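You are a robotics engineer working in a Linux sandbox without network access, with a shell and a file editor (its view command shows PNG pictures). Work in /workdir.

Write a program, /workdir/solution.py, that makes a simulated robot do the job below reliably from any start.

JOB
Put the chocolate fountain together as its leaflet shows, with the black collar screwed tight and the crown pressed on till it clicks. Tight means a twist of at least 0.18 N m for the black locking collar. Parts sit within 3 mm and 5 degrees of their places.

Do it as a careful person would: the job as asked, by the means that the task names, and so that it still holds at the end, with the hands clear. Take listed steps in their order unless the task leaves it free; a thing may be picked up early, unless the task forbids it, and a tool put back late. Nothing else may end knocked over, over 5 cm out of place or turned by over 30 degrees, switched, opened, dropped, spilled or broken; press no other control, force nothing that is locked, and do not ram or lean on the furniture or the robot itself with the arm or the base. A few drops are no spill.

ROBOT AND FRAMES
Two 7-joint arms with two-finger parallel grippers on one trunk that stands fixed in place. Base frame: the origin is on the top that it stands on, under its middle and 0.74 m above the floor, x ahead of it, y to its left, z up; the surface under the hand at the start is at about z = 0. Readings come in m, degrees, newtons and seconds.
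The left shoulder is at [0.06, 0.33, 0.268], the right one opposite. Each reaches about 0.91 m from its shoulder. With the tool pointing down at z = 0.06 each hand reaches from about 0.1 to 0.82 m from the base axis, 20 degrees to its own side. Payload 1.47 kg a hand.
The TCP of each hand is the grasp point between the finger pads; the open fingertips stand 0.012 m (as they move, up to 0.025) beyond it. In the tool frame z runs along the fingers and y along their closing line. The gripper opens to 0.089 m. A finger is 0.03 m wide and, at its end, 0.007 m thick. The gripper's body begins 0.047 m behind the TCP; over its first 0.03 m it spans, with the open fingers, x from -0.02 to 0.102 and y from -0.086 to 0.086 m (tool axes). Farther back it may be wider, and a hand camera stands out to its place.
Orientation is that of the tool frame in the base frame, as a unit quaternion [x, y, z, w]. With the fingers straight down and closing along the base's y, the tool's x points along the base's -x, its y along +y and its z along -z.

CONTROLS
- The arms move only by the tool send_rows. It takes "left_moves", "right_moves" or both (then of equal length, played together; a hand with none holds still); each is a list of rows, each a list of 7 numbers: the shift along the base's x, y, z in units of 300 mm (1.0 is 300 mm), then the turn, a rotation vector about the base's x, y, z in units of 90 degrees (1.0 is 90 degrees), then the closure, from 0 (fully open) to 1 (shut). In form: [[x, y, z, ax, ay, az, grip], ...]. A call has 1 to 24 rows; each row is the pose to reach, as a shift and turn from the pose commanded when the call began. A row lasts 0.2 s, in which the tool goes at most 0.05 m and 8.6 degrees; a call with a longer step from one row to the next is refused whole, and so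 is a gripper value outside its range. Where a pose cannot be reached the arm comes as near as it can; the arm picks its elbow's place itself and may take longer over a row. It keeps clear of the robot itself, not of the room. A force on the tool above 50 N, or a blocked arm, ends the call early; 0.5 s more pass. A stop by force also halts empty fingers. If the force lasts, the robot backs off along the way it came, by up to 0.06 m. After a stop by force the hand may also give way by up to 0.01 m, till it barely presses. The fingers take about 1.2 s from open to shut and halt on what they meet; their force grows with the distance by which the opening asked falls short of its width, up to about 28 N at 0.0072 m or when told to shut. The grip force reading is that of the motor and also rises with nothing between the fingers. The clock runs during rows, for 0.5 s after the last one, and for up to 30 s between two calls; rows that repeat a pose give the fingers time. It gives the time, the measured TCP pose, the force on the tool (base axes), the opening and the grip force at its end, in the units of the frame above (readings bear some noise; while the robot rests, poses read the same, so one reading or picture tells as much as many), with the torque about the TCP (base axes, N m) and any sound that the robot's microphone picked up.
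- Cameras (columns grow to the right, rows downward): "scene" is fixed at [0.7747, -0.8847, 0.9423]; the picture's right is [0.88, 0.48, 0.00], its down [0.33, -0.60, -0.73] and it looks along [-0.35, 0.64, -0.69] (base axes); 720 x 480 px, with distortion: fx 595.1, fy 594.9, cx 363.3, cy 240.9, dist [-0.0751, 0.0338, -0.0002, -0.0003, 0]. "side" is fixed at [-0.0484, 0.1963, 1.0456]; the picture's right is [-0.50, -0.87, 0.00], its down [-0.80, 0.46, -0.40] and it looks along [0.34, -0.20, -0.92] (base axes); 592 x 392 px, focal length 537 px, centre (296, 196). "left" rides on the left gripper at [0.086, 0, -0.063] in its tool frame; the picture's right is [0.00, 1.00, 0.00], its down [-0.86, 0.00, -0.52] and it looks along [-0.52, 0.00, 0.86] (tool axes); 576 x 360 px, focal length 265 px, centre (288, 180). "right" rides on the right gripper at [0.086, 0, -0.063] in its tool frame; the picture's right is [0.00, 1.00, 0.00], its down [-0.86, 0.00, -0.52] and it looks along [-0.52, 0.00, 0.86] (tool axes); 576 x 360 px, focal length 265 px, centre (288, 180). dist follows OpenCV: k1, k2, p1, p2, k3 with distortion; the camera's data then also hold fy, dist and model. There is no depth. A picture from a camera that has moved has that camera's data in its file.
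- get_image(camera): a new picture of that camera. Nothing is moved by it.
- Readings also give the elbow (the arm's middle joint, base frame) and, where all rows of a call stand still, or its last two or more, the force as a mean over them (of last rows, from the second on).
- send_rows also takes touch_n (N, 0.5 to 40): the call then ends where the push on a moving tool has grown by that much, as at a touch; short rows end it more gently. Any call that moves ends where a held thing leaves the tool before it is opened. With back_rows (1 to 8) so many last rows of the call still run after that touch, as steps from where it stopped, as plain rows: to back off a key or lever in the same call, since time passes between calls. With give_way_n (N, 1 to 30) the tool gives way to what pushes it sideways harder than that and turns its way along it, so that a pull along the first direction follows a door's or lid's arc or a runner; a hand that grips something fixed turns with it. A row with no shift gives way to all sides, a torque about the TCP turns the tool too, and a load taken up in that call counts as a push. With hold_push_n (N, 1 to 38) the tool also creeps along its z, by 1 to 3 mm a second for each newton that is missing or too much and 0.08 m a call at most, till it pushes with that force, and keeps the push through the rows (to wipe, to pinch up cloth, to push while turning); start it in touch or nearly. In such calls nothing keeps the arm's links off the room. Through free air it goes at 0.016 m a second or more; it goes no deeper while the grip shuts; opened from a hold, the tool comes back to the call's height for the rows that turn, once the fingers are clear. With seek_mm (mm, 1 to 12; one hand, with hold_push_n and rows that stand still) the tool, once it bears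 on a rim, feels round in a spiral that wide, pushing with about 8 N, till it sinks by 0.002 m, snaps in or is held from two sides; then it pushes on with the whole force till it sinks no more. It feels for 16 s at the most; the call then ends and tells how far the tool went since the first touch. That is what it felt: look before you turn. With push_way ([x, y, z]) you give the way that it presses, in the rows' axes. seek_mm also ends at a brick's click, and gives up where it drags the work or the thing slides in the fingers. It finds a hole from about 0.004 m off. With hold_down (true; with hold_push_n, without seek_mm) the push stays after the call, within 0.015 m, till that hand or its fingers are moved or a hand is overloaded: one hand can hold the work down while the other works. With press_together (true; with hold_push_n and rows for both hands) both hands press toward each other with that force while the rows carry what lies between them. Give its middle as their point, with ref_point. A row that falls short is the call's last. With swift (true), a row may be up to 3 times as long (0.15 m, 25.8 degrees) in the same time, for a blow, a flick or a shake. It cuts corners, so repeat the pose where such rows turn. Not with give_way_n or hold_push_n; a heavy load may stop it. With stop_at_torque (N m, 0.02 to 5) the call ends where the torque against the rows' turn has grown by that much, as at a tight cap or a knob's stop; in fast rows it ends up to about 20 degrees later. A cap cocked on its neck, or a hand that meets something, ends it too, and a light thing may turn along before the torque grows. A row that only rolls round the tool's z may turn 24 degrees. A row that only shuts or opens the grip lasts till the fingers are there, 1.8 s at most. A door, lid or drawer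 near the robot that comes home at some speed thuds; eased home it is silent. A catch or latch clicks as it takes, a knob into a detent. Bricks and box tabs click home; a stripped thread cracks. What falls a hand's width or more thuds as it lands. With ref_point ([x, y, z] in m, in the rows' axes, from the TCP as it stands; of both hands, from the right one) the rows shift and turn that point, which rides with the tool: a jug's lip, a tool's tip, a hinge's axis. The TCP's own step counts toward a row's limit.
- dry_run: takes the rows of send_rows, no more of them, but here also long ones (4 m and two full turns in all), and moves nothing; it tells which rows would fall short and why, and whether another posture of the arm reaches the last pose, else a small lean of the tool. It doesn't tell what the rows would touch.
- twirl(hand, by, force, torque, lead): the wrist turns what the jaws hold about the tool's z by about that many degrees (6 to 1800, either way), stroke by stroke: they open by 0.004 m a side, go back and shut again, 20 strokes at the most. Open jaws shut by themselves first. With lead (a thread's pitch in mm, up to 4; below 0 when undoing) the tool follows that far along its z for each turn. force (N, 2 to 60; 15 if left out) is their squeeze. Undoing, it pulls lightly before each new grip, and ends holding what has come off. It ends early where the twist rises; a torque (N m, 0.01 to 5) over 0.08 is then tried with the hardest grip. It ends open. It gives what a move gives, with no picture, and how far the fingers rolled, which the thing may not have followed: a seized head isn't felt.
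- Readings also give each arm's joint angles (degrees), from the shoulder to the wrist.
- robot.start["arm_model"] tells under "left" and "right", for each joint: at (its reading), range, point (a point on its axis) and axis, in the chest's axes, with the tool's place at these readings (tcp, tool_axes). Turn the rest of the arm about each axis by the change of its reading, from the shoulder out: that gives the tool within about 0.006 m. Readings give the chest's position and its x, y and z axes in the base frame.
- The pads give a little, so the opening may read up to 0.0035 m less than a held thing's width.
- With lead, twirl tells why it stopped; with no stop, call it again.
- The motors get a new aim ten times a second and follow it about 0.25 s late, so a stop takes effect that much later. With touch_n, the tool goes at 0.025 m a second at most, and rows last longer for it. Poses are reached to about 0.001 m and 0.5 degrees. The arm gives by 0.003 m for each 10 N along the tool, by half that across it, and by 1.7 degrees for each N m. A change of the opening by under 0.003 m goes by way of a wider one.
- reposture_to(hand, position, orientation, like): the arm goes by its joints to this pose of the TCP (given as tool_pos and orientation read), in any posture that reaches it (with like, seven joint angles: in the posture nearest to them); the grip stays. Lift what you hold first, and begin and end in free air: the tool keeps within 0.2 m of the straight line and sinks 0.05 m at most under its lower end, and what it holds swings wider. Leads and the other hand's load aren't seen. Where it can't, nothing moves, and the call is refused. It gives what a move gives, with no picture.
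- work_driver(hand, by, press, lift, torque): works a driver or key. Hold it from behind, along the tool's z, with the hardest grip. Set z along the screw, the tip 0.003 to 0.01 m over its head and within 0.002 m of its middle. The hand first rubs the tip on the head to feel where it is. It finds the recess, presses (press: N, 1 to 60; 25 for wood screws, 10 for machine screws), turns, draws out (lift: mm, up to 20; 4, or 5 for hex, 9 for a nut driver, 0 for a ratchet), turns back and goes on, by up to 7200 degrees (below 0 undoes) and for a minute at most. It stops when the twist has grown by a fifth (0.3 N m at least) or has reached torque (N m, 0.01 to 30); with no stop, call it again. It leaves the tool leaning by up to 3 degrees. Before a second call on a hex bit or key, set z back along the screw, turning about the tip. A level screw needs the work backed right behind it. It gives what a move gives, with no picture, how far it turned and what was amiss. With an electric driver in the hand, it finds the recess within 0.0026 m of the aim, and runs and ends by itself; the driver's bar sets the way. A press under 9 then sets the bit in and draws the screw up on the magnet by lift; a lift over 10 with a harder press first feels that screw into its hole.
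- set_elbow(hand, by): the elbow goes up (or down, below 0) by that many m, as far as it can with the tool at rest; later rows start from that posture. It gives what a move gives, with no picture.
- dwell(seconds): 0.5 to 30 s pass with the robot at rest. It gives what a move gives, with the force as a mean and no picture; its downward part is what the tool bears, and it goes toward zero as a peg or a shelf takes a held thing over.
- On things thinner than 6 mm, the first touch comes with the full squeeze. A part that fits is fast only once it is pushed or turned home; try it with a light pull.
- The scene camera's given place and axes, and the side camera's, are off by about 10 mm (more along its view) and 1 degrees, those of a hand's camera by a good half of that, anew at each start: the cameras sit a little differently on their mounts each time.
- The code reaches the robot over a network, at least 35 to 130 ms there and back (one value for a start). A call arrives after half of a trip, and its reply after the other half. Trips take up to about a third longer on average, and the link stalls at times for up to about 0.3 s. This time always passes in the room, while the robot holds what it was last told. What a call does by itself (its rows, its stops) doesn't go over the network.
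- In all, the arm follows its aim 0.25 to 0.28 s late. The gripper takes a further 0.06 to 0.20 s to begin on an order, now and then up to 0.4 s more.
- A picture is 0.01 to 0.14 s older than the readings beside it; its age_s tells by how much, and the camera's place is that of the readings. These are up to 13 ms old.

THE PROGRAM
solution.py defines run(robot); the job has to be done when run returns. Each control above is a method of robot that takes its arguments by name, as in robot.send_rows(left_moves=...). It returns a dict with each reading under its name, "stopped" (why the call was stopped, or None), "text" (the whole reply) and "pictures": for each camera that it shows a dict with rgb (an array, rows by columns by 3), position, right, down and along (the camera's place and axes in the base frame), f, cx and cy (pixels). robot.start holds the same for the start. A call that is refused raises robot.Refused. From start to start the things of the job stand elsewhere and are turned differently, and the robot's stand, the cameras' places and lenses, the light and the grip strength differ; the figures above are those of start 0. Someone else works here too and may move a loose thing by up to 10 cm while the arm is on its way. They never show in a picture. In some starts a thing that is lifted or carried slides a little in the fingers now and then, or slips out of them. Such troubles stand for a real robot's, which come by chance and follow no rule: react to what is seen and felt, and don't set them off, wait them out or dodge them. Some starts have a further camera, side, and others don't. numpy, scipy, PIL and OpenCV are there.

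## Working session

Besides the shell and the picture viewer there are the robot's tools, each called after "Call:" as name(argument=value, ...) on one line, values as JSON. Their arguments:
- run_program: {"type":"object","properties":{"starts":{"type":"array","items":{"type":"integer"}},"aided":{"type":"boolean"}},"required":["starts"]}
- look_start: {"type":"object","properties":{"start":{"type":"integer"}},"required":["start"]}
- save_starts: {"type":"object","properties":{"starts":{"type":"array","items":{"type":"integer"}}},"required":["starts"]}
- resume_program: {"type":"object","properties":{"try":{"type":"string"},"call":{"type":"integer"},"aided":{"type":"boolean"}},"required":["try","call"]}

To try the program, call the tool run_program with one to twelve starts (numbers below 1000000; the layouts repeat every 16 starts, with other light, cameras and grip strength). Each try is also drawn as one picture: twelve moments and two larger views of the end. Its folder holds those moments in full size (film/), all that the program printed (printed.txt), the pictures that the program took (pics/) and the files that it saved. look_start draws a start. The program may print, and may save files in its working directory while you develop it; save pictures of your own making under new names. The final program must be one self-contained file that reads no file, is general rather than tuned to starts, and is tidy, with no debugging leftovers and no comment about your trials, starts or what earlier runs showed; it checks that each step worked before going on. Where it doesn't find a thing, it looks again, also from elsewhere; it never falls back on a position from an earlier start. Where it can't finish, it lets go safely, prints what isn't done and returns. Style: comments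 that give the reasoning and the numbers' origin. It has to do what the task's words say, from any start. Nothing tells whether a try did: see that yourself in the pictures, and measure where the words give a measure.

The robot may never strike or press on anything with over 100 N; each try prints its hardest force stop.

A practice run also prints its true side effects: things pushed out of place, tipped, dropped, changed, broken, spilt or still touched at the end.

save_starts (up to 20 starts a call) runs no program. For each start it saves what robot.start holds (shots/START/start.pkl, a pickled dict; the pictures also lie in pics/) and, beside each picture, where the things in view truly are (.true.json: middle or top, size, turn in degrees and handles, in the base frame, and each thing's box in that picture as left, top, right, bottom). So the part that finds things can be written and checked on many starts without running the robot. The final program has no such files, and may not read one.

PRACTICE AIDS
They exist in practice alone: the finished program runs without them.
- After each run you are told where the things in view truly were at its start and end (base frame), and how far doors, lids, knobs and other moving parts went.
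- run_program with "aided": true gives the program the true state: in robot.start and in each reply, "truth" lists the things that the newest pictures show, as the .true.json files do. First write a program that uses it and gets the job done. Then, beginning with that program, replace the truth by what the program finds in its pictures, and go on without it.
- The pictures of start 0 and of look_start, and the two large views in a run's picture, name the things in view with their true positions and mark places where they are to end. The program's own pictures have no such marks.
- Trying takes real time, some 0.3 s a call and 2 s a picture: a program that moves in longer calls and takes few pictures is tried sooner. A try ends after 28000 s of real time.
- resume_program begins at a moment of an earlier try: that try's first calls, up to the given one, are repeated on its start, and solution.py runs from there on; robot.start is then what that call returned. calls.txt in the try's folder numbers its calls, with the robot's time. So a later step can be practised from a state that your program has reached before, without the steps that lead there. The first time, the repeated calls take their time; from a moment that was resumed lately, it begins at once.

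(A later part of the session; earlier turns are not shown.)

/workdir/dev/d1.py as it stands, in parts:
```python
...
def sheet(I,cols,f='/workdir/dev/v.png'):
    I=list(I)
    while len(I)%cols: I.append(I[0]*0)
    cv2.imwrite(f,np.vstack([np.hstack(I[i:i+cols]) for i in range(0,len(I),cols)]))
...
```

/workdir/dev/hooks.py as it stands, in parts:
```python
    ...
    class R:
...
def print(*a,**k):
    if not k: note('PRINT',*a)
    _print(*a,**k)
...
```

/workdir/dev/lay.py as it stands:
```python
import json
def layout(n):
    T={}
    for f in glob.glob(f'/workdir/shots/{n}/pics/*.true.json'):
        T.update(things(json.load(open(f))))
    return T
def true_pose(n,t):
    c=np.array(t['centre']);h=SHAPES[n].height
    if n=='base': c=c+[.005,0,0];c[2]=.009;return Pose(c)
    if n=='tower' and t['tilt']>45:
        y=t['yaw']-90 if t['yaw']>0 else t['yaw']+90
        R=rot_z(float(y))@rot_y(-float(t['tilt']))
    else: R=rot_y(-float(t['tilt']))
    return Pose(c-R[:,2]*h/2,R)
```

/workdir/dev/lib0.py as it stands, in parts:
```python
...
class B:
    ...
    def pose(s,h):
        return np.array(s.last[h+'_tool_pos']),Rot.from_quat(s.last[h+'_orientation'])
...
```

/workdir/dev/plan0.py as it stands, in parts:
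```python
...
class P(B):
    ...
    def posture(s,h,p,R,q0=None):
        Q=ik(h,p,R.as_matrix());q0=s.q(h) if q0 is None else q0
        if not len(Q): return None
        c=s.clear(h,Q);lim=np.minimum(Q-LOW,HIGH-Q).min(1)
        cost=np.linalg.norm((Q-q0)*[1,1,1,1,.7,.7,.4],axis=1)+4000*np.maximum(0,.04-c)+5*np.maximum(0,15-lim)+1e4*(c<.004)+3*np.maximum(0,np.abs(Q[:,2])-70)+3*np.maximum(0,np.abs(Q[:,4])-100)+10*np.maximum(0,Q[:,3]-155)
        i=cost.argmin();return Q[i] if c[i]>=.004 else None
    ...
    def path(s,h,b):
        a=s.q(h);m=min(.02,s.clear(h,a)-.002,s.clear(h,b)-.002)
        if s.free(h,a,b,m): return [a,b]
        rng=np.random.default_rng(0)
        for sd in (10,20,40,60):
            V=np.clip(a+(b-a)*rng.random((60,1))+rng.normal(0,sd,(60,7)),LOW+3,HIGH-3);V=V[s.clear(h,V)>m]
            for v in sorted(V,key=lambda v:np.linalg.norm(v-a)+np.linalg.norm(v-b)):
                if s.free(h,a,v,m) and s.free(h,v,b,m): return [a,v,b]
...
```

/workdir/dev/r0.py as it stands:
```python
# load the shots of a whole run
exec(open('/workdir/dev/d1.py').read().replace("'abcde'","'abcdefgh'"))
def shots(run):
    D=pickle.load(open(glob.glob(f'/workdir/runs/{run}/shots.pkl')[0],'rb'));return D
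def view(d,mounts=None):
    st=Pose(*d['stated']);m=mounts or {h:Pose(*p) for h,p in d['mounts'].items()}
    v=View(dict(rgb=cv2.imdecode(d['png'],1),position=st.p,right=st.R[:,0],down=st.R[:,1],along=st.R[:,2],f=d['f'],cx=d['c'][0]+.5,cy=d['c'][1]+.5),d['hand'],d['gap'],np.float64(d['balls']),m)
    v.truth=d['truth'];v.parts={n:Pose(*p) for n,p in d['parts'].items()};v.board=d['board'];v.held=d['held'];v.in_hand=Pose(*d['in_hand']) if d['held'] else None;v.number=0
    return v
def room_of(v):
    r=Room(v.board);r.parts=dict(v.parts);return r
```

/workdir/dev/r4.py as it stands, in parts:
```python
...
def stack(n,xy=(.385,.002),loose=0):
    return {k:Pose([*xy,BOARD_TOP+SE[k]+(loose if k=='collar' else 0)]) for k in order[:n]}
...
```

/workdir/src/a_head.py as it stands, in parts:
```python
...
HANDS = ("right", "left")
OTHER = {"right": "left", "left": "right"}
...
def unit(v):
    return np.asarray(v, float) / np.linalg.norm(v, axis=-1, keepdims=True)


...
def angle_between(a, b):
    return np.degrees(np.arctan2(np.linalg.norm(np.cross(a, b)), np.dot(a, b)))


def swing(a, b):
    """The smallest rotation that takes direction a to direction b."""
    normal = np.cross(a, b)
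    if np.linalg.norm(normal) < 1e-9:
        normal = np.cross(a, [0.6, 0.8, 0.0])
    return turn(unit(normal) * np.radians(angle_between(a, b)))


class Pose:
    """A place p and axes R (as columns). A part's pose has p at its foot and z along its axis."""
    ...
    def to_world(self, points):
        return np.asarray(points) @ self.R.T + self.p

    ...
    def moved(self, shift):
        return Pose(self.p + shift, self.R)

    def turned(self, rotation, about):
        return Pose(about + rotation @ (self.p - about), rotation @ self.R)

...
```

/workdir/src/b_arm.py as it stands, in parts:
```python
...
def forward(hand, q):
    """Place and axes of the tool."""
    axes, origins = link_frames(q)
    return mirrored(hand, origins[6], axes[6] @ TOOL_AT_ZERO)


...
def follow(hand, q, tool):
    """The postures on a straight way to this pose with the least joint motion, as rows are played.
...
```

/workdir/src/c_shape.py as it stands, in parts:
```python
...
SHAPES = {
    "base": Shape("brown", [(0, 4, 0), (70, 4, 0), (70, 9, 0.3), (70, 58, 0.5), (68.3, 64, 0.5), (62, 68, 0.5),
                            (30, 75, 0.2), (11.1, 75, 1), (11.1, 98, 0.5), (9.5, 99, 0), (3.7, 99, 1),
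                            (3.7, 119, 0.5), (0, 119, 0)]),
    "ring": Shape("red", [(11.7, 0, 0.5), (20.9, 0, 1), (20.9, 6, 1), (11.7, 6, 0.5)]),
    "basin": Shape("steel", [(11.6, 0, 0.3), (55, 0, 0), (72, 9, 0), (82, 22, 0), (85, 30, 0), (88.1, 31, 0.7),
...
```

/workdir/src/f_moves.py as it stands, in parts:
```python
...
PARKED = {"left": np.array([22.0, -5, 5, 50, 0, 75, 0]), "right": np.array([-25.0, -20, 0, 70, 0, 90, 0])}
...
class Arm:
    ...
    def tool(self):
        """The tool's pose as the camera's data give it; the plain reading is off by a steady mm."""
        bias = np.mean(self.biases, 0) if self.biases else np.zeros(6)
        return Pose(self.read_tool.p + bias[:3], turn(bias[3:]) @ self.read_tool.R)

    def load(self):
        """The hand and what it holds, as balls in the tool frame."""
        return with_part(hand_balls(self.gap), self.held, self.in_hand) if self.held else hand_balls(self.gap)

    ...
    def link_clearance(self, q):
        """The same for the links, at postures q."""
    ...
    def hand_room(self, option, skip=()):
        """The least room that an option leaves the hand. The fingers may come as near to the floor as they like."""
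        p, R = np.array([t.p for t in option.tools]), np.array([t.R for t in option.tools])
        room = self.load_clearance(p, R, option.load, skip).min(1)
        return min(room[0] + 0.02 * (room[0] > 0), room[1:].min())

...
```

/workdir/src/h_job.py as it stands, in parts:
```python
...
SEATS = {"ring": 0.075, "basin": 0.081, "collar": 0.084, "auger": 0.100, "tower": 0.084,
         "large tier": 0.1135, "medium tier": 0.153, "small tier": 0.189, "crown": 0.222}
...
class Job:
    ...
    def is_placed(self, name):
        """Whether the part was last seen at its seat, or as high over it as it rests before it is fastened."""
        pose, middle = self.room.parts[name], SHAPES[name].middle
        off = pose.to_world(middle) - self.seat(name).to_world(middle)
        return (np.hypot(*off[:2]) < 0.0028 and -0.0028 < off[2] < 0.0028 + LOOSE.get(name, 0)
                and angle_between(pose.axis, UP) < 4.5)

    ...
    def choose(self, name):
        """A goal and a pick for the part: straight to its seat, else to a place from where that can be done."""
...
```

```bash
cd /workdir && cat dev/d1.py | head -60; python3 - <<'E'
exec(open('/workdir/dev/r0.py').read())
D=shots('022_start3')
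for i,d in enumerate(D[:24]):
    st=Pose(*d['stated']);print(i,d['n'],d['hand'],np.round(st.p,2),np.round(st.R[:,2],2))
E
```

```text
import sys;sys.path.insert(0,'/workdir/dev');from util import *
exec(src(*os.environ.get('SRC','abcde')));exec(open('/workdir/dev/x0.py').read().split('PARK=')[0]);exec(open('/workdir/dev/lay.py').read())
import time
def data(n,run='015'):
    D=pickle.load(open(glob.glob(f'/workdir/runs/{run}_start{n}/views.pkl')[0],'rb'));mounts={h:Pose() for h in HANDS};V=[]
    for d in D:
        p=dict(d['pic']);p['rgb']=cv2.imdecode(p['rgb'],1);v=View(p,d['hand'],d['gap'],np.vstack([d['balls'],FIXED_BALLS]),mounts);v.tag=d['tag'];v.truth=d['truth'];v.read=Pose(*d['read']);V.append(v)
    return V,D[-1]['truth'],mounts
def sheet(I,cols,f='/workdir/dev/v.png'):
    I=list(I)
    while len(I)%cols: I.append(I[0]*0)
    cv2.imwrite(f,np.vstack([np.hstack(I[i:i+cols]) for i in range(0,len(I),cols)]))
def draw(v,traces,box=None,k=3,gam=.7,centre=None):
    im=cv2.resize(v.rgb[:,:,::-1],None,fx=k,fy=k,interpolation=cv2.INTER_CUBIC);im=np.uint8(255*(im/255)**gam)
    P=np.concatenate([t.pixels for t in traces]+[np.zeros((0,2))])
    for u in (P+.5)*k-.5: cv2.circle(im,tuple(np.int32(u*8)),6,(0,255,0),-1,cv2.LINE_AA,3)
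    if box:
        c=(P.max(0)+P.min(0))/2 if centre is None else np.array(centre)
        c=np.int32(np.clip(c*k,[box[0]//2,box[1]//2],[576*k-box[0]//2,360*k-box[1]//2]));im=im[c[1]-box[1]//2:c[1]+box[1]//2,c[0]-box[0]//2:c[0]+box[0]//2]
    return np.ascontiguousarray(im)
def exact(T):
    b=np.array([*T['board']['centre'][:2],0]);P={}
    for n,o in (('base',(.01,0,.009)),('ring',(-.105,.125,.016)),('basin',(.055,.2,.009)),('large tier',(.075,-.175,.009)),('medium tier',(.07,-.328,.009)),('auger',(-.1,-.11,.009))):
        if np.hypot(*(np.array(T[n]['centre'])-b-o)[:2])<.01: P[n]=Pose(b+o)
    return P
def cdata(n):
    V,T,m=data(n);M=pickle.load(open('/workdir/dev/mounts.pkl','rb'))[n]
    for h in HANDS: m[h]=Pose(*M[h])
    for v in V: v.refresh()
    return V,T,m
0 6 left [0.45 0.23 0.42] [-0.19 -0.02 -0.98]
1 11 left [0.16 0.27 0.41] [ 0.05 -0.16 -0.99]
2 14 left [0.28 0.02 0.41] [ 0.26 -0.26 -0.93]
3 18 right [ 0.46 -0.34  0.41] [-0.17  0.04 -0.99]
4 21 right [ 0.17 -0.15  0.41] [-0.05 -0.09 -0.99]
5 23 right [ 0.26 -0.01  0.41] [ 0.18  0.19 -0.97]
6 25 right [0.24 0.07 0.29] [ 0.54 -0.35 -0.77]
7 29 right [ 0.47 -0.16  0.28] [-0.43  0.49 -0.76]
8 32 right [0.53 0.08 0.29] [-0.59 -0.32 -0.75]
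9 36 left [ 0.5  -0.12  0.29] [-0.49  0.32 -0.81]
10 40 left [ 0.25 -0.09  0.29] [ 0.44  0.57 -0.7 ]
11 45 left [0.45 0.15 0.29] [-0.28 -0.52 -0.81]
12 51 right [0.27 0.21 0.16] [ 0.01 -0.51 -0.86]
13 59 right [0.43 0.08 0.23] [-0.26 -0.45 -0.85]
14 66 right [0.42 0.08 0.22] [-0.24 -0.46 -0.85]
15 73 left [0.48 0.37 0.15] [ 0.05 -0.68 -0.73]
16 75 left [0.47 0.26 0.32] [-0.04 -0.32 -0.95]
17 80 left [ 0.36 -0.    0.25] [ 0.2   0.69 -0.69]
18 82 left [0.44 0.18 0.21] [ 0.03  0.57 -0.82]
19 96 left [0.49 0.1  0.15] [-0.38  0.57 -0.73]
20 104 left [ 0.32 -0.13  0.23] [ 0.13  0.67 -0.73]
21 111 left [ 0.3  -0.14  0.22] [ 0.12  0.67 -0.74]
22 117 right [0.12 0.16 0.15] [ 0.01 -0.52 -0.85]
23 126 right [0.47 0.   0.24] [-0.51  0.   -0.86]
```

View /workdir/runs/022_start3/film/05_151s.png

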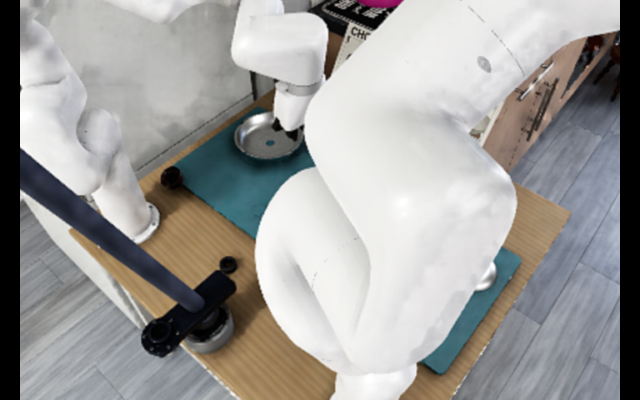

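```bash
cd /workdir && cat > dev/t9.py <<'E'
exec(open('/workdir/dev/r0.py').read())
import json
# all pictures that see the point (board + offset)
out=[]
for d in sorted(glob.glob('/workdir/runs/02[0-2]_start*')):
    s=int(d.split('start')[-1])
    t=json.load(open((glob.glob('/workdir/shots/%d/pics/*scene*.true.json'%s)+glob.glob('/workdir/shots/%d/*scene*.true.json'%s))[0]));t=t['things'] if isinstance(t,dict) else t
    b=[x for x in t if 'board' in x['name']][0]['centre']
    for f in glob.glob(d+'/pics/*.json'):
        if 'true' in f: continue
        c=json.load(open(f));R=np.array([c['right'],c['down'],c['along']]);P=np.array([b[0]+.3,b[1]+.47,.25])
        l=R@(P-c['position'])
        if l[2]>.1 and abs(l[0]/l[2]*c['f'])<c['cx']*.8 and abs(l[1]/l[2]*c['f'])<c['cy']*.8: out.append((l[2]/c['f'],f,b))
out.sort(key=lambda x:x[0]);print(len(out));pickle.dump(out,open('/workdir/dev/corner.pkl','wb'))
I=[]
for o in out[:60:5]:
    print(o);im=cv2.resize(cv2.imread(o[1].replace('.json','.png')),(480,300));cv2.putText(im,str(len(I)),(4,14),0,.5,(0,255,255),1);I.append(im)
sheet(I,3)
E
python3 dev/t9.py
```

```text
3
(np.float64(0.001820618813751417), '/workdir/runs/022_start2/pics/330_right.json', [0.325, 0.002, 0.011])
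```

View /workdir/dev/v.png

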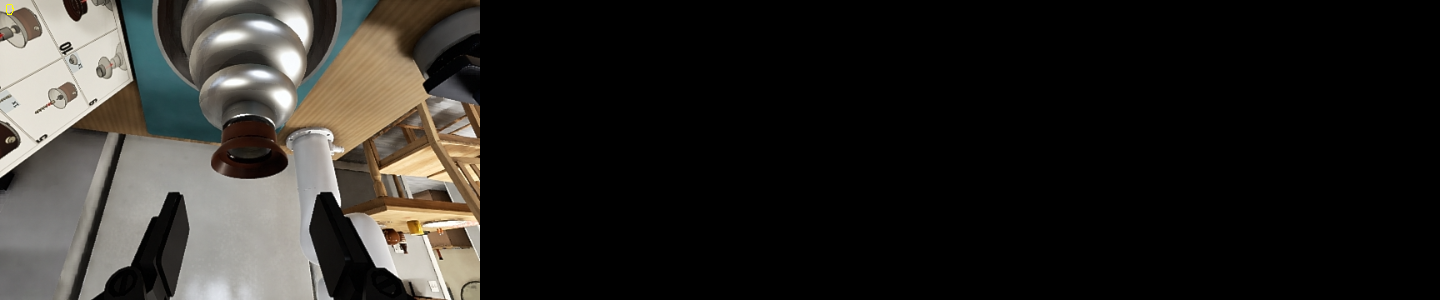

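```bash
cd /workdir && cat > dev/t9.py <<'E'
exec(open('/workdir/dev/r0.py').read())
import json
out=[]
for d in sorted(glob.glob('/workdir/runs/0*_start*'))+glob.glob('/workdir/shots/*'):
    s=int(d.split('start')[-1].split('/')[-1])%16
    t=json.load(open((glob.glob('/workdir/shots/%d/pics/*scene*.true.json'%s)+glob.glob('/workdir/shots/%d/*scene*.true.json'%s))[0]));t=t['things'] if isinstance(t,dict) else t
    b=[x for x in t if 'board' in x['name']][0]['centre']
    for f in glob.glob(d+'/pics/*.json'):
        if 'true' in f or not os.path.exists(f.replace('.json','.png')): continue
        c=json.load(open(f));R=np.array([c['right'],c['down'],c['along']]);P=np.array([b[0]+.3,b[1]+.5,.1])
        l=R@(P-c['position'])
        if l[2]>.1 and abs(l[0]/l[2]*c['f'])<c['cx']*.9 and abs(l[1]/l[2]*c['f'])<c['cy']*.9: out.append((l[2]/c['f'],f,b,c['position']))
out.sort(key=lambda x:x[0]);print(len(out));pickle.dump(out,open('/workdir/dev/corner.pkl','wb'))
I=[]
for i,o in list(enumerate(out))[:len(out):max(1,len(out)//12)][:12]:
    print(i,o);im=cv2.resize(cv2.imread(o[1].replace('.json','.png')),(480,300));cv2.putText(im,str(i),(4,14),0,.5,(0,255,255),1);I.append(im)
sheet(I,3)
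E
python3 dev/t9.py
```

```text
140
0 (np.float64(0.0014214839818662637), '/workdir/runs/015_start0/pics/000_left.json', [0.375, 0.002, 0.011], [0.3527, 0.1463, 0.3447])
11 (np.float64(0.001481875028333963), '/workdir/runs/018_start3/pics/000_left.json', [0.375, 0.002, 0.011], [0.3213, 0.2202, 0.344])
22 (np.float64(0.0016675394786550817), '/workdir/shots/10/pics/000_left.json', [0.375, 0.002, 0.011], [0.296, 0.0871, 0.387])
33 (np.float64(0.0017518973177181715), '/workdir/runs/022_start4/pics/000_left.json', [0.375, 0.002, 0.011], [0.2978, 0.0784, 0.4137])
44 (np.float64(0.0018128977710615793), '/workdir/runs/015_start8/pics/000_left.json', [0.375, 0.052, 0.011], [0.2861, 0.1235, 0.4256])
55 (np.float64(0.0019182771817151491), '/workdir/runs/015_start6/pics/000_left.json', [0.375, 0.052, 0.011], [0.2496, 0.2004, 0.4361])
66 (np.float64(0.002127637891953155), '/workdir/runs/012_start0/pics/135_left.json', [0.375, 0.002, 0.011], [0.3607, 0.1398, 0.6003])
77 (np.float64(0.0021655305326835827), '/workdir/runs/020_start8/pics/000_scene.json', [0.375, 0.052, 0.011], [1.0519, -0.5547, 0.9656])
88 (np.float64(0.0022071687570834908), '/workdir/runs/020_start1/pics/122_left.json', [0.325, 0.052, 0.011], [0.3317, -0.1204, 0.2197])
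99 (np.float64(0.0023157914620324897), '/workdir/runs/015_start6/pics/040_right.json', [0.375, 0.052, 0.011], [0.226, -0.0005, 0.2895])
110 (np.float64(0.002407478038861274), '/workdir/shots/9/pics/000_scene.json', [0.375, 0.002, 0.011], [0.7239, -0.5463, 0.7573])
121 (np.float64(0.0025164607124852968), '/workdir/runs/015_start0/pics/000_scene.json', [0.375, 0.002, 0.011], [0.7747, -0.8847, 0.9423])
```

View /workdir/dev/v.png

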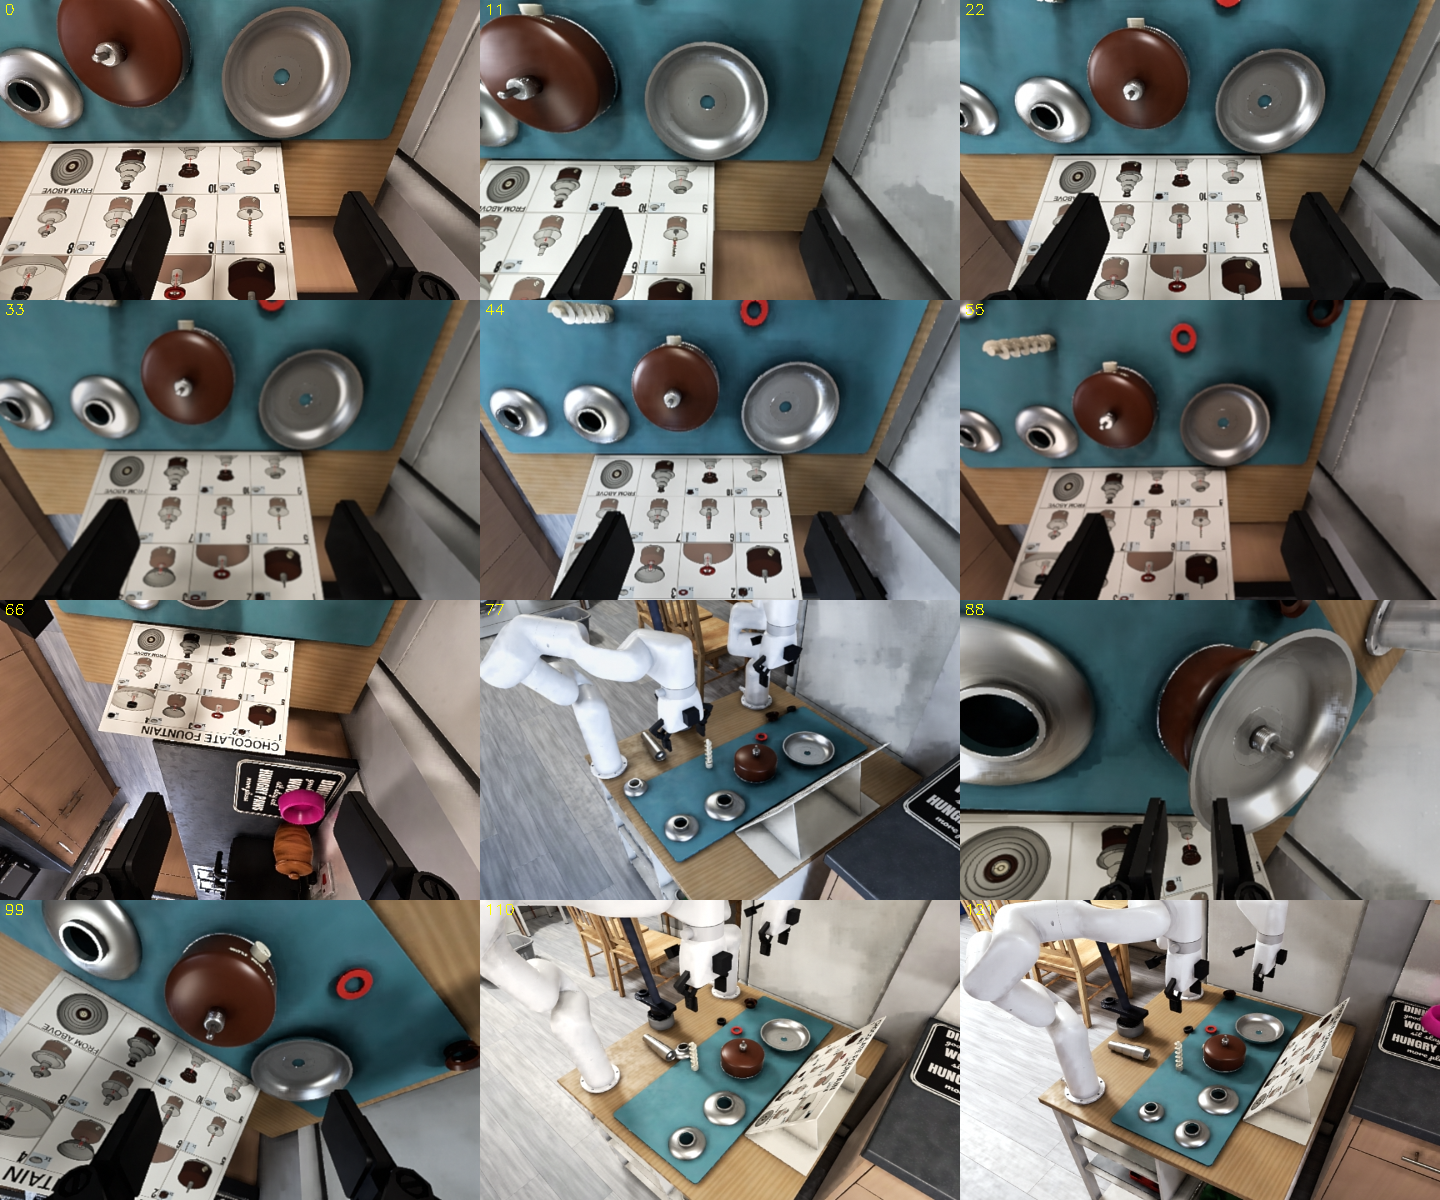

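```bash
cd /workdir && cat > dev/t10.py <<'E'
exec(open('/workdir/dev/r0.py').read())
import json
out=pickle.load(open('/workdir/dev/corner.pkl','rb'))
# vertical edges: vote in the (x,y) plane, relative to the board
X,Y=np.meshgrid(np.arange(-.6,.6,.003),np.arange(.38,.68,.003));S=np.zeros(X.shape);N=np.zeros(X.shape)
seen=set();files=[]
for d in sorted(glob.glob('/workdir/runs/0*_start*'))+glob.glob('/workdir/shots/*'):
    s=int(d.split('start')[-1].split('/')[-1])%16
    t=json.load(open((glob.glob('/workdir/shots/%d/pics/*scene*.true.json'%s)+glob.glob('/workdir/shots/%d/*scene*.true.json'%s))[0]));t=t['things'] if isinstance(t,dict) else t
    b=[x for x in t if 'board' in x['name']][0]['centre']
    for f in glob.glob(d+'/pics/*.json'):
        if 'true' in f or not os.path.exists(f.replace('.json','.png')) or not('left' in f or 'right' in f): continue
        c=json.load(open(f));key=tuple(np.round(c['position'],2))
        if key in seen: continue
        seen.add(key)
        R=np.array([c['right'],c['down'],c['along']]);g=None
        for z in np.arange(0.02,.3,.02):
            P=np.stack([X+b[0],Y+b[1],0*X+z],-1);l=(P-c['position'])@R.T;l2=l+R[:,2]*.001
            u=l[...,:2]/np.maximum(l[...,2:],.01)*c['f']+[c['cx']-.5,c['cy']-.5];u2=l2[...,:2]/np.maximum(l2[...,2:],.01)*c['f']+[c['cx']-.5,c['cy']-.5]
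            ok=(l[...,2]>.05)&(u[...,0]>2)&(u[...,0]<573)&(u[...,1]>2)&(u[...,1]<357)
            if not ok.any(): continue
            if g is None:
                im=np.log(cv2.GaussianBlur(np.float32(cv2.imread(f.replace('.json','.png'),0)),(0,0),1.2)+30);g=[cv2.Sobel(im,-1,1,0)/8,cv2.Sobel(im,-1,0,1)/8]
            t_=unit(u2-u+1e-12);gx,gy=[cv2.remap(a,np.float32(u),None,1) for a in g]
            e=np.maximum(np.abs(gx*t_[...,1]-gy*t_[...,0])-4*np.abs(gx*t_[...,0]+gy*t_[...,1]),0);S+=ok*e/(e+.02);N+=ok
A=S/(N+20);A=np.uint8(255*A/A.max())[::-1];A=cv2.applyColorMap(cv2.resize(A,None,fx=3.5,fy=3.5),cv2.COLORMAP_JET)
for x in np.arange(-.6,.6,.1): u=int((x+.6)/.003*3.5);cv2.line(A,(u,0),(u,8),(255,255,255));cv2.putText(A,'%.1f'%x,(u,20),0,.4,(255,255,255))
for y in np.arange(.4,.68,.05): v=A.shape[0]-int((y-.38)/.003*3.5);cv2.line(A,(0,v),(1400,v),(160,160,160));cv2.putText(A,'%.2f'%y,(2,v),0,.4,(255,255,255))
cv2.imwrite('/workdir/dev/v.png',A);print(len(seen))
E
time python3 dev/t10.py
```

```text
686
real	0m51.918s
user	0m46.517s
sys	0m2.104s
```

View /workdir/dev/v.png

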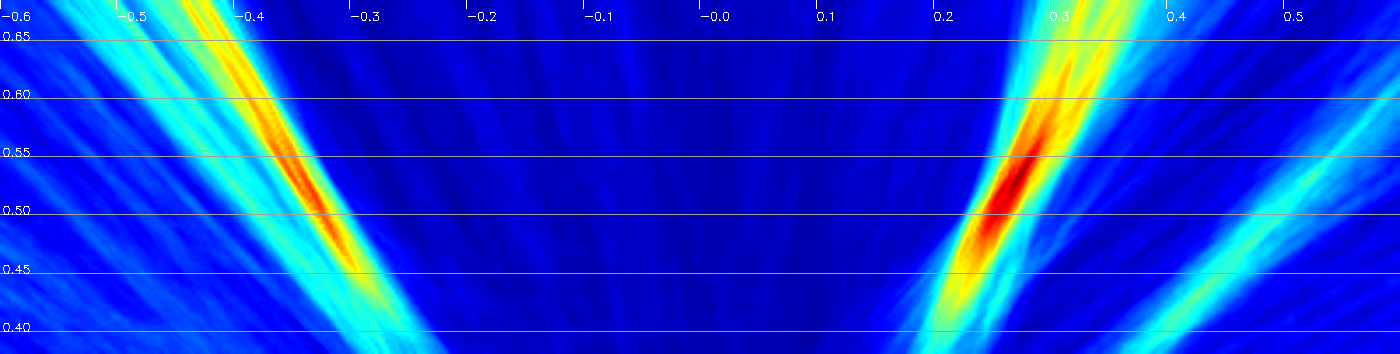

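```bash
cd /workdir && cat dev/t8.py dev/t2.py dev/lay.py dev/ed.py; cat dev/x0.py | head -40; for s in 1 2 10; do grep -B6 -A1 "TROUBLE in pick.*otherwise" runs/022_start$s/log.txt | cut -c1-230; echo; done
```

```text
exec(open('/workdir/dev/t2.py').read().split("if __name__")[0])
for n in map(int,sys.argv[1:]):
    job,T=setup(n)
    for name in list(SEATS)[:4]: job.room.parts[name]=job.seat(name);job.room.mounted.append(name)
    t=time.time()
    try:
        goal,(arm,plan,option,grip)=job.choose('tower')
        print(n,arm.hand,round(plan.cost),'lean',round(angle_between(grip.pose.axis,-UP)),'w',grip.width,grip.opening,'tool',option.tools[0].p.round(3),option.tools[0].axis.round(2),option.tools[0].R[:,0].round(2),plan.posture.round(),'goal',goal.pose.p.round(3),goal.pose.axis.round(2),'room %.3f'%arm.hand_room(option,['tower']),'%.0fs'%(time.time()-t),flush=True)
    except Trouble as e: print(n,e)
# offline: plans for all parts from the true layouts
exec(open('/workdir/dev/d1.py').read().replace("'abcde'","'abcdefgh'"))
class Stub:
    class Refused(Exception): pass
    def __init__(s):
        s.start={}
        for h in HANDS:
            q=PARKED[h].copy();q[6]=-140;p,R=forward(h,q);s.start.update({h+'_joint angles':q,h+'_tool_pos':p,h+'_orientation':Rotation.from_matrix(R).as_quat(),h+'_finger_gap':.088})
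def setup(n):
    T=layout(n);job=Job(Stub());job.room.board=np.array(T['board']['centre'][:2]);P=job.room.parts
    for k in ['base',*SEATS]: P[k]=true_pose(k,T[k])
    P.update(exact(T));job.stubs=np.array([P[k].p[:2] for k in ('ring','auger')]);return job,T
if __name__=='__main__':
  for n in map(int,sys.argv[1:]):
    job,T=setup(n);out=[];t0=time.time()
    for name in SEATS:
        t=time.time()
        try:
            goal,(arm,plan,option,grip)=job.choose(name)
            out.append('%s %s%.0f l%.0f w%.0f%s%s %.0fs'%(name[:3],arm.hand[0],plan.cost,angle_between(grip.pose.axis,-UP),grip.width*1000,'n'*int(grip.opening-grip.width<.01),'' if goal.aside else ' STAGE',time.time()-t))
        except Trouble as e: out.append(name+' FAIL')
        job.room.parts[name]=job.seat(name);job.room.mounted.append(name)
    print(n,' | '.join(out),flush=True)
import json
def layout(n):
    T={}
    for f in glob.glob(f'/workdir/shots/{n}/pics/*.true.json'):
        T.update(things(json.load(open(f))))
    return T
def true_pose(n,t):
    c=np.array(t['centre']);h=SHAPES[n].height
    if n=='base': c=c+[.005,0,0];c[2]=.009;return Pose(c)
    if n=='tower' and t['tilt']>45:
        y=t['yaw']-90 if t['yaw']>0 else t['yaw']+90
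        R=rot_z(float(y))@rot_y(-float(t['tilt']))
    else: R=rot_y(-float(t['tilt']))
    return Pose(c-R[:,2]*h/2,R)
def sub(f,a,b,n=1):
    f='/workdir/'+f;s=open(f).read();assert s.count(a)>=1,(f,a);open(f,'w').write(s.replace(a,b) if n==0 else s.replace(a,b,n))
def between(f,a,b,new):
    f='/workdir/'+f;s=open(f).read();i=s.index(a);j=s.index(b,i+1) if b else len(s);open(f,'w').write(s[:i]+new+s[j:])

# ---- exploration helpers
import pickle, time
np.set_printoptions(precision=2, suppress=True, linewidth=170)
NAMES={'black locking collar':'collar','brown crown cup':'crown','chocolate fountain base':'base','cream auger':'auger','large steel tier':'large tier','medium steel tier':'medium tier','small steel tier':'small tier','red sealing ring':'ring','steel chocolate basin':'basin','stepped steel tower':'tower','teal fountain board':'board','chocolate fountain leaflet':'leaflet'}
def things(t):
    t=t['things'] if isinstance(t,dict) else t
    return {NAMES.get(x['name'],x['name']):x for x in t}
PARK={'left':np.array([20,-5,5,70,0,100,-150.]),'right':np.array([0,-25,0,100,0,100,-150.])}
class X:
    def __init__(s,robot,board=(.375,.002)):
        s.link=Link(robot);s.room=Room(board);s.arms={h:Arm(s.link,h,s.room) for h in HANDS}
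        for h in HANDS:
            a=s.arms[h];a.other=s.arms[OTHER[h]]
            if a.gap<.085: a.grip=1. if a.reading('grasp_force')>15 else 1-a.gap/FULL_GAP
        s.mounts={'right':Pose(np.array([-0.15,-9.68,2.2])/1000,turn(np.array([3,-8.5,5.8])/1000)),'left':Pose(np.array([-5.67,2.77,-7.56])/1000,turn(np.array([-1.56,-2.98,1.55])/1000))}
        s.T={}
    def pic(s,a,name=None):
        r=s.link.call('get_image',camera=a.hand);p=r['pictures'][a.hand]
        v=View(p,a.hand,a.gap,[],s.mounts)
        a.biases.append(np.r_[v.tool.p-a.read_tool.p,Rotation.from_matrix(v.tool.R@a.read_tool.R.T).as_rotvec()])
        if r.get('truth'): s.T.update(things(r['truth']))
        if name:
            pickle.dump(dict(pic=p,truth=r.get('truth'),last={k:v for k,v in s.link.reply.items() if k!='pictures'}),open(name+'.pkl','wb'))
            cv2.imwrite(name+'.png',p['rgb'][:,:,::-1])
        return v
    def tr(s,*names):
        for n in names:
            t=s.T.get(n)
            if t: print('   truth',n,t['centre'],'yaw',t['yaw'],'tilt',t['tilt'],t['foot_top_z'])
    def show(s,a,tag=''):
        r=s.link.reply
        print(tag,'t=%.1f'%r['clock'],a.hand,a.tool.p*1000,'z',a.tool.axis,'F',a.reading('wrist_force'),'T',a.reading('wrist_torque'),'gap',a.gap,'gf',a.reading('grasp_force'),'q',np.round(a.q),'stop',r['stopped'],{k:v for k,v in r.items() if not k.startswith(('left_','right_','chest')) and k not in('pictures','text','truth','clock','stopped','arm_model')},flush=True)
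    def goto(s,a,cands,skip=(),gap=None):
        return a.enter(a.plans([(0,c) for c in cands],a.load_balls(gap),skip)).tools
    def look(s,a,target,d,el,azs,name=None):
        c=[];want=-(rot_z(float(azs[0]))@rot_y(float(el)))[:,0]
        for az in range(0,360,15):
          for lean in range(-70,71,10):
            R=tool_axes(az,lean);al=(R@CAMERA_MOUNT.R)[:,2]
 353  576    sank auger True off [-0.6 -1.   0.6]
 356  581    track #25 True at [335.8  52.6  68.5] tilt 0.0 ERR [ 0.8  0.7 -0.5] dt 0
 356  581    shows auger #25 True m 0.50 at [335.8  52.6 173. ] tilt 0.0 ERR [1.8 0.6 0. ] dt 0
 356  581  mount tower
 360  596    chose left cost 132 lean 115 width 47.0 open 63.0 q [  20.   21.   57.  141.    6.   32. -108.] goal [429.8 228.   35.5] cpu 11
 382  618    confirm tower #26 True m 0.46 views 4 at [ 32.2 -65.7  21.9] tilt 92.7 ERR [6.2 5.3 0.9] dt -1
 382  618    TROUBLE in pick the tower lies otherwise than it seemed
 382  618    PRINT While fitting the tower: the tower lies otherwise than it seemed.
 382  618    recover
 387  626    chose left cost 194 lean 60 width 36.4 open 52.4 q [ 38.  21.  37. 134.  26.  44.  48.] goal [335.8  52.6  93. ] cpu 3
 399  640    confirm tower #27 True m 0.60 views 4 at [ 26.7 -70.4  20.3] tilt 93.5 ERR [ 0.7  0.6 -0.7] dt -1
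 399  640    TROUBLE in pick the tower lies otherwise than it seemed
 399  640    PRINT While fitting the tower: the tower lies otherwise than it seemed.

 479  848    sank large tier True off [-0.1 -0.7  1.8]
 482  855    track #33 True at [335.5   1.8  68.5] tilt 0.0 ERR [ 0.5 -0.2 -0.5] dt 0
 482  855    shows large tier #33 True m 0.64 at [335.5   1.8 138. ] tilt 0.0 ERR [0.5 0.8 0. ] dt 0
 482  855  mount medium tier
 486  861    chose left cost 157 lean 50 width 45.4 open 61.4 q [  74.   27.   -7.  117.   63.   49. -132.] goal [335.5   1.8 162. ] cpu 1
 499  877    confirm medium tier #34 True m 0.64 views 4 at [ 153.5 -197.2   21.5] tilt 8.3 ERR [ 0.5 -0.2 -1.5] dt -1
 499  877    TROUBLE in pick the medium tier lies otherwise than it seemed
 499  877    PRINT While fitting the medium tier: the medium tier lies otherwise than it seemed.

 159  273    sank basin True off [ 0.1 -0.5 -0.3]
 163  279    track #17 True at [385.2   1.9  68.5] tilt 0.0 ERR [ 0.2 -0.1 -0.5] dt 0
 163  279    shows basin #17 True m 0.67 at [385.2   1.9 106.3] tilt 0.0 ERR [ 0.2  0.9 -0.7] dt 0
 163  279  mount collar
 165  286    chose right cost 111 lean 0 width 35.2 open 51.2 q [ 16.  18.  58. 144. -33.  31.  12.] goal [385.2   1.9  99. ] cpu 4
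 177  299    confirm collar #18 True m 0.63 views 4 at [143.4  46.4   7.5] tilt 0.0 ERR [ 0.4  0.4 -0.5] dt 0
 177  299    TROUBLE in pick the collar lies otherwise than it seemed
 177  299    PRINT While fitting the collar: the collar lies otherwise than it seemed.
```

```bash
cd /workdir && cat > dev/r3.py <<'E'
# a job as it stood at a shot
exec(open('/workdir/dev/r0.py').read())
class Stub:
    class Refused(Exception): pass
    def __init__(s): s.start={}
def put(job,h,q,gap=.088):
    p,R=forward(h,q);job.link.reply.update({h+'_joint angles':np.array(q),h+'_tool_pos':p,h+'_orientation':Rotation.from_matrix(R).as_quat(),h+'_finger_gap':gap})
def job_at(D,k):
    d=D[k];v=view(d);job=Job(Stub());job.room.board=v.board;job.room.parts=dict(v.parts)
    job.room.mounted=['base']+[n for n in SEATS if n in v.parts and job.is_placed(n)]
    job.scout.mounts.update(v.mounts);put(job,v.hand,d['q'],v.gap);put(job,OTHER[v.hand],d['qo'])
    job.stubs=np.array([v.board+o for o in ((-.105,.125),(-.1,-.11))]);return job,v
def parked(job):
    for h in HANDS: q=PARKED[h].copy();q[6]=job.arms[h].q[6];put(job,h,q)
E
cat > dev/t11.py <<'E'
exec(open('/workdir/dev/r3.py').read())
for run,k,name in (('022_start14',52,'tower'),('022_start1',27,'tower'),('022_start2',34,'medium tier'),('022_start10',18,'collar')):
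    D=shots(run);job,v=job_at(D,k);parked(job)
    goal,(arm,plan,option,grip)=job.choose(name);print(run,arm.hand,plan.cost,plan.posture.round(),'entry',plan.entry.round(),'was',D[k]['q'].round(),'room',arm.hand_room(option,[name])*1000)
    put(job,v.hand,D[k]['q'],v.gap);planned=job.room.parts[name];pose=Pose(*D[k+1]['parts'][name]) if k+1<len(D) else planned;middle=SHAPES[name].middle
    shift = pose.to_world(middle) - planned.to_world(middle)
    tools = [tool.turned(swing(planned.axis, pose.axis), planned.to_world(middle)).moved(shift) for tool in option.tools]
    print('  shift',shift*1000,angle_between(planned.axis,pose.axis),'room',arm.hand_room(option._replace(tools=tools),[name])*1000,'off entry',(arm.tool.p-option.tools[-1].p)*1000,(v.tool.p-option.tools[-1].p)*1000)
    q=arm.q
    for t in tools[::-1]:
        leg=follow(arm.hand,q,t)
        if leg is None: print('  no follow');break
        print('  ',leg[-1].round(),arm.link_clearance(leg).min(1)*1000);q=leg[-1]
E
python3 dev/t11.py
```

```text
022_start14 left 252.41620032635265 [ 68.  26.  32. 123. -46.  48. -48.] entry [ 67.  19.  36. 122. -38.  54. -53.] was [ 66.  19.  38. 122. -39.  54. -52.] room 24.37624905291357
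  shift [ 0.16  0.11 -0.  ] 0.03226430301178502 room 24.273805828817874 off entry [ 0.75  0.29 -0.16] [ 0.46  0.25 -0.44]
   [ 66.  19.  38. 122. -39.  54. -52.] [176.51 164.   441.97   3.06  78.51 281.42 353.88 378.53 233.68 197.26 343.82 269.28 339.82 259.56 138.76  99.91 228.23   2.98]
   [ 66.  22.  36. 123. -43.  51. -50.] [148.49 164.   441.97   3.06  78.64 276.97 333.28 358.89 209.87 197.26 339.54 266.22 332.37 238.32 110.13  95.23 228.11   1.64]
   [ 67.  26.  33. 123. -47.  48. -47.] [120.15 164.   441.97   7.78  88.48 256.22 313.74 340.25 187.04 197.26 318.36 244.34 312.07 216.78  81.28  91.33 228.52   1.09]
022_start1 left 188.95971388523913 [ 38.  21.  37. 134.  26.  44.  48.] entry [ 34.  15.  37. 131.  26.  55.  48.] was [ 35.  15.  36. 131.  26.  55.  47.] room 7.867509643068506
  shift [-5.53 -4.74 -1.55] 170.80575139847087 room -56.57112280672891 off entry [0.4  0.18 0.84] [ 1.29  0.26 -0.77]
  no follow
022_start2 left 153.7906919315333 [  74.   27.   -7.  117.   63.   49. -132.] entry [  72.   21.  -10.  118.   57.   55. -129.] was [  69.   21.   -7.  118.   56.   54. -128.] room 11.87850439548492
  shift [-0.21 -0.8   1.21] 2.388789950698689 room 16.594870924949642 off entry [-0.15  0.2   0.29] [-0.3  -0.1  -1.04]
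   [  67.   21.   -7.  118.   58.   55. -131.] [144.94 112.   201.48 186.5  122.75  62.15 134.05 214.81 205.63  99.7   37.59  89.22   6.67  -0.96  34.94 185.54 284.75  89.3 ]
   [  69.   24.   -5.  118.   61.   52. -133.] [122.69 112.   201.48 182.27 122.89  56.13 105.71 190.47 205.63  97.32  26.75  88.8    6.67  -0.96  34.9  173.54 284.95  85.22]
   [  70.   27.   -3.  117.   64.   49. -134.] [100.44 112.   208.71 177.52 122.24  56.03  78.14 165.4  205.89  97.32  25.61  88.81  16.22   8.1   34.9  153.96 285.66  75.91]
022_start10 right 110.29071005795001 [ 16.  18.  58. 144. -33.  31.  12.] entry [-13.   5.  91. 145. -10.  37.  -4.] was [-13.   6.  90. 144. -12.  37.  -3.] room 21.35438848137687
  shift [ 0.16 -0.3   1.2 ] 1.0896905854885255 room 22.999999999999993 off entry [ 0.2  -1.88 -7.27] [ 0.11 -2.24 -7.07]
  no follow
```

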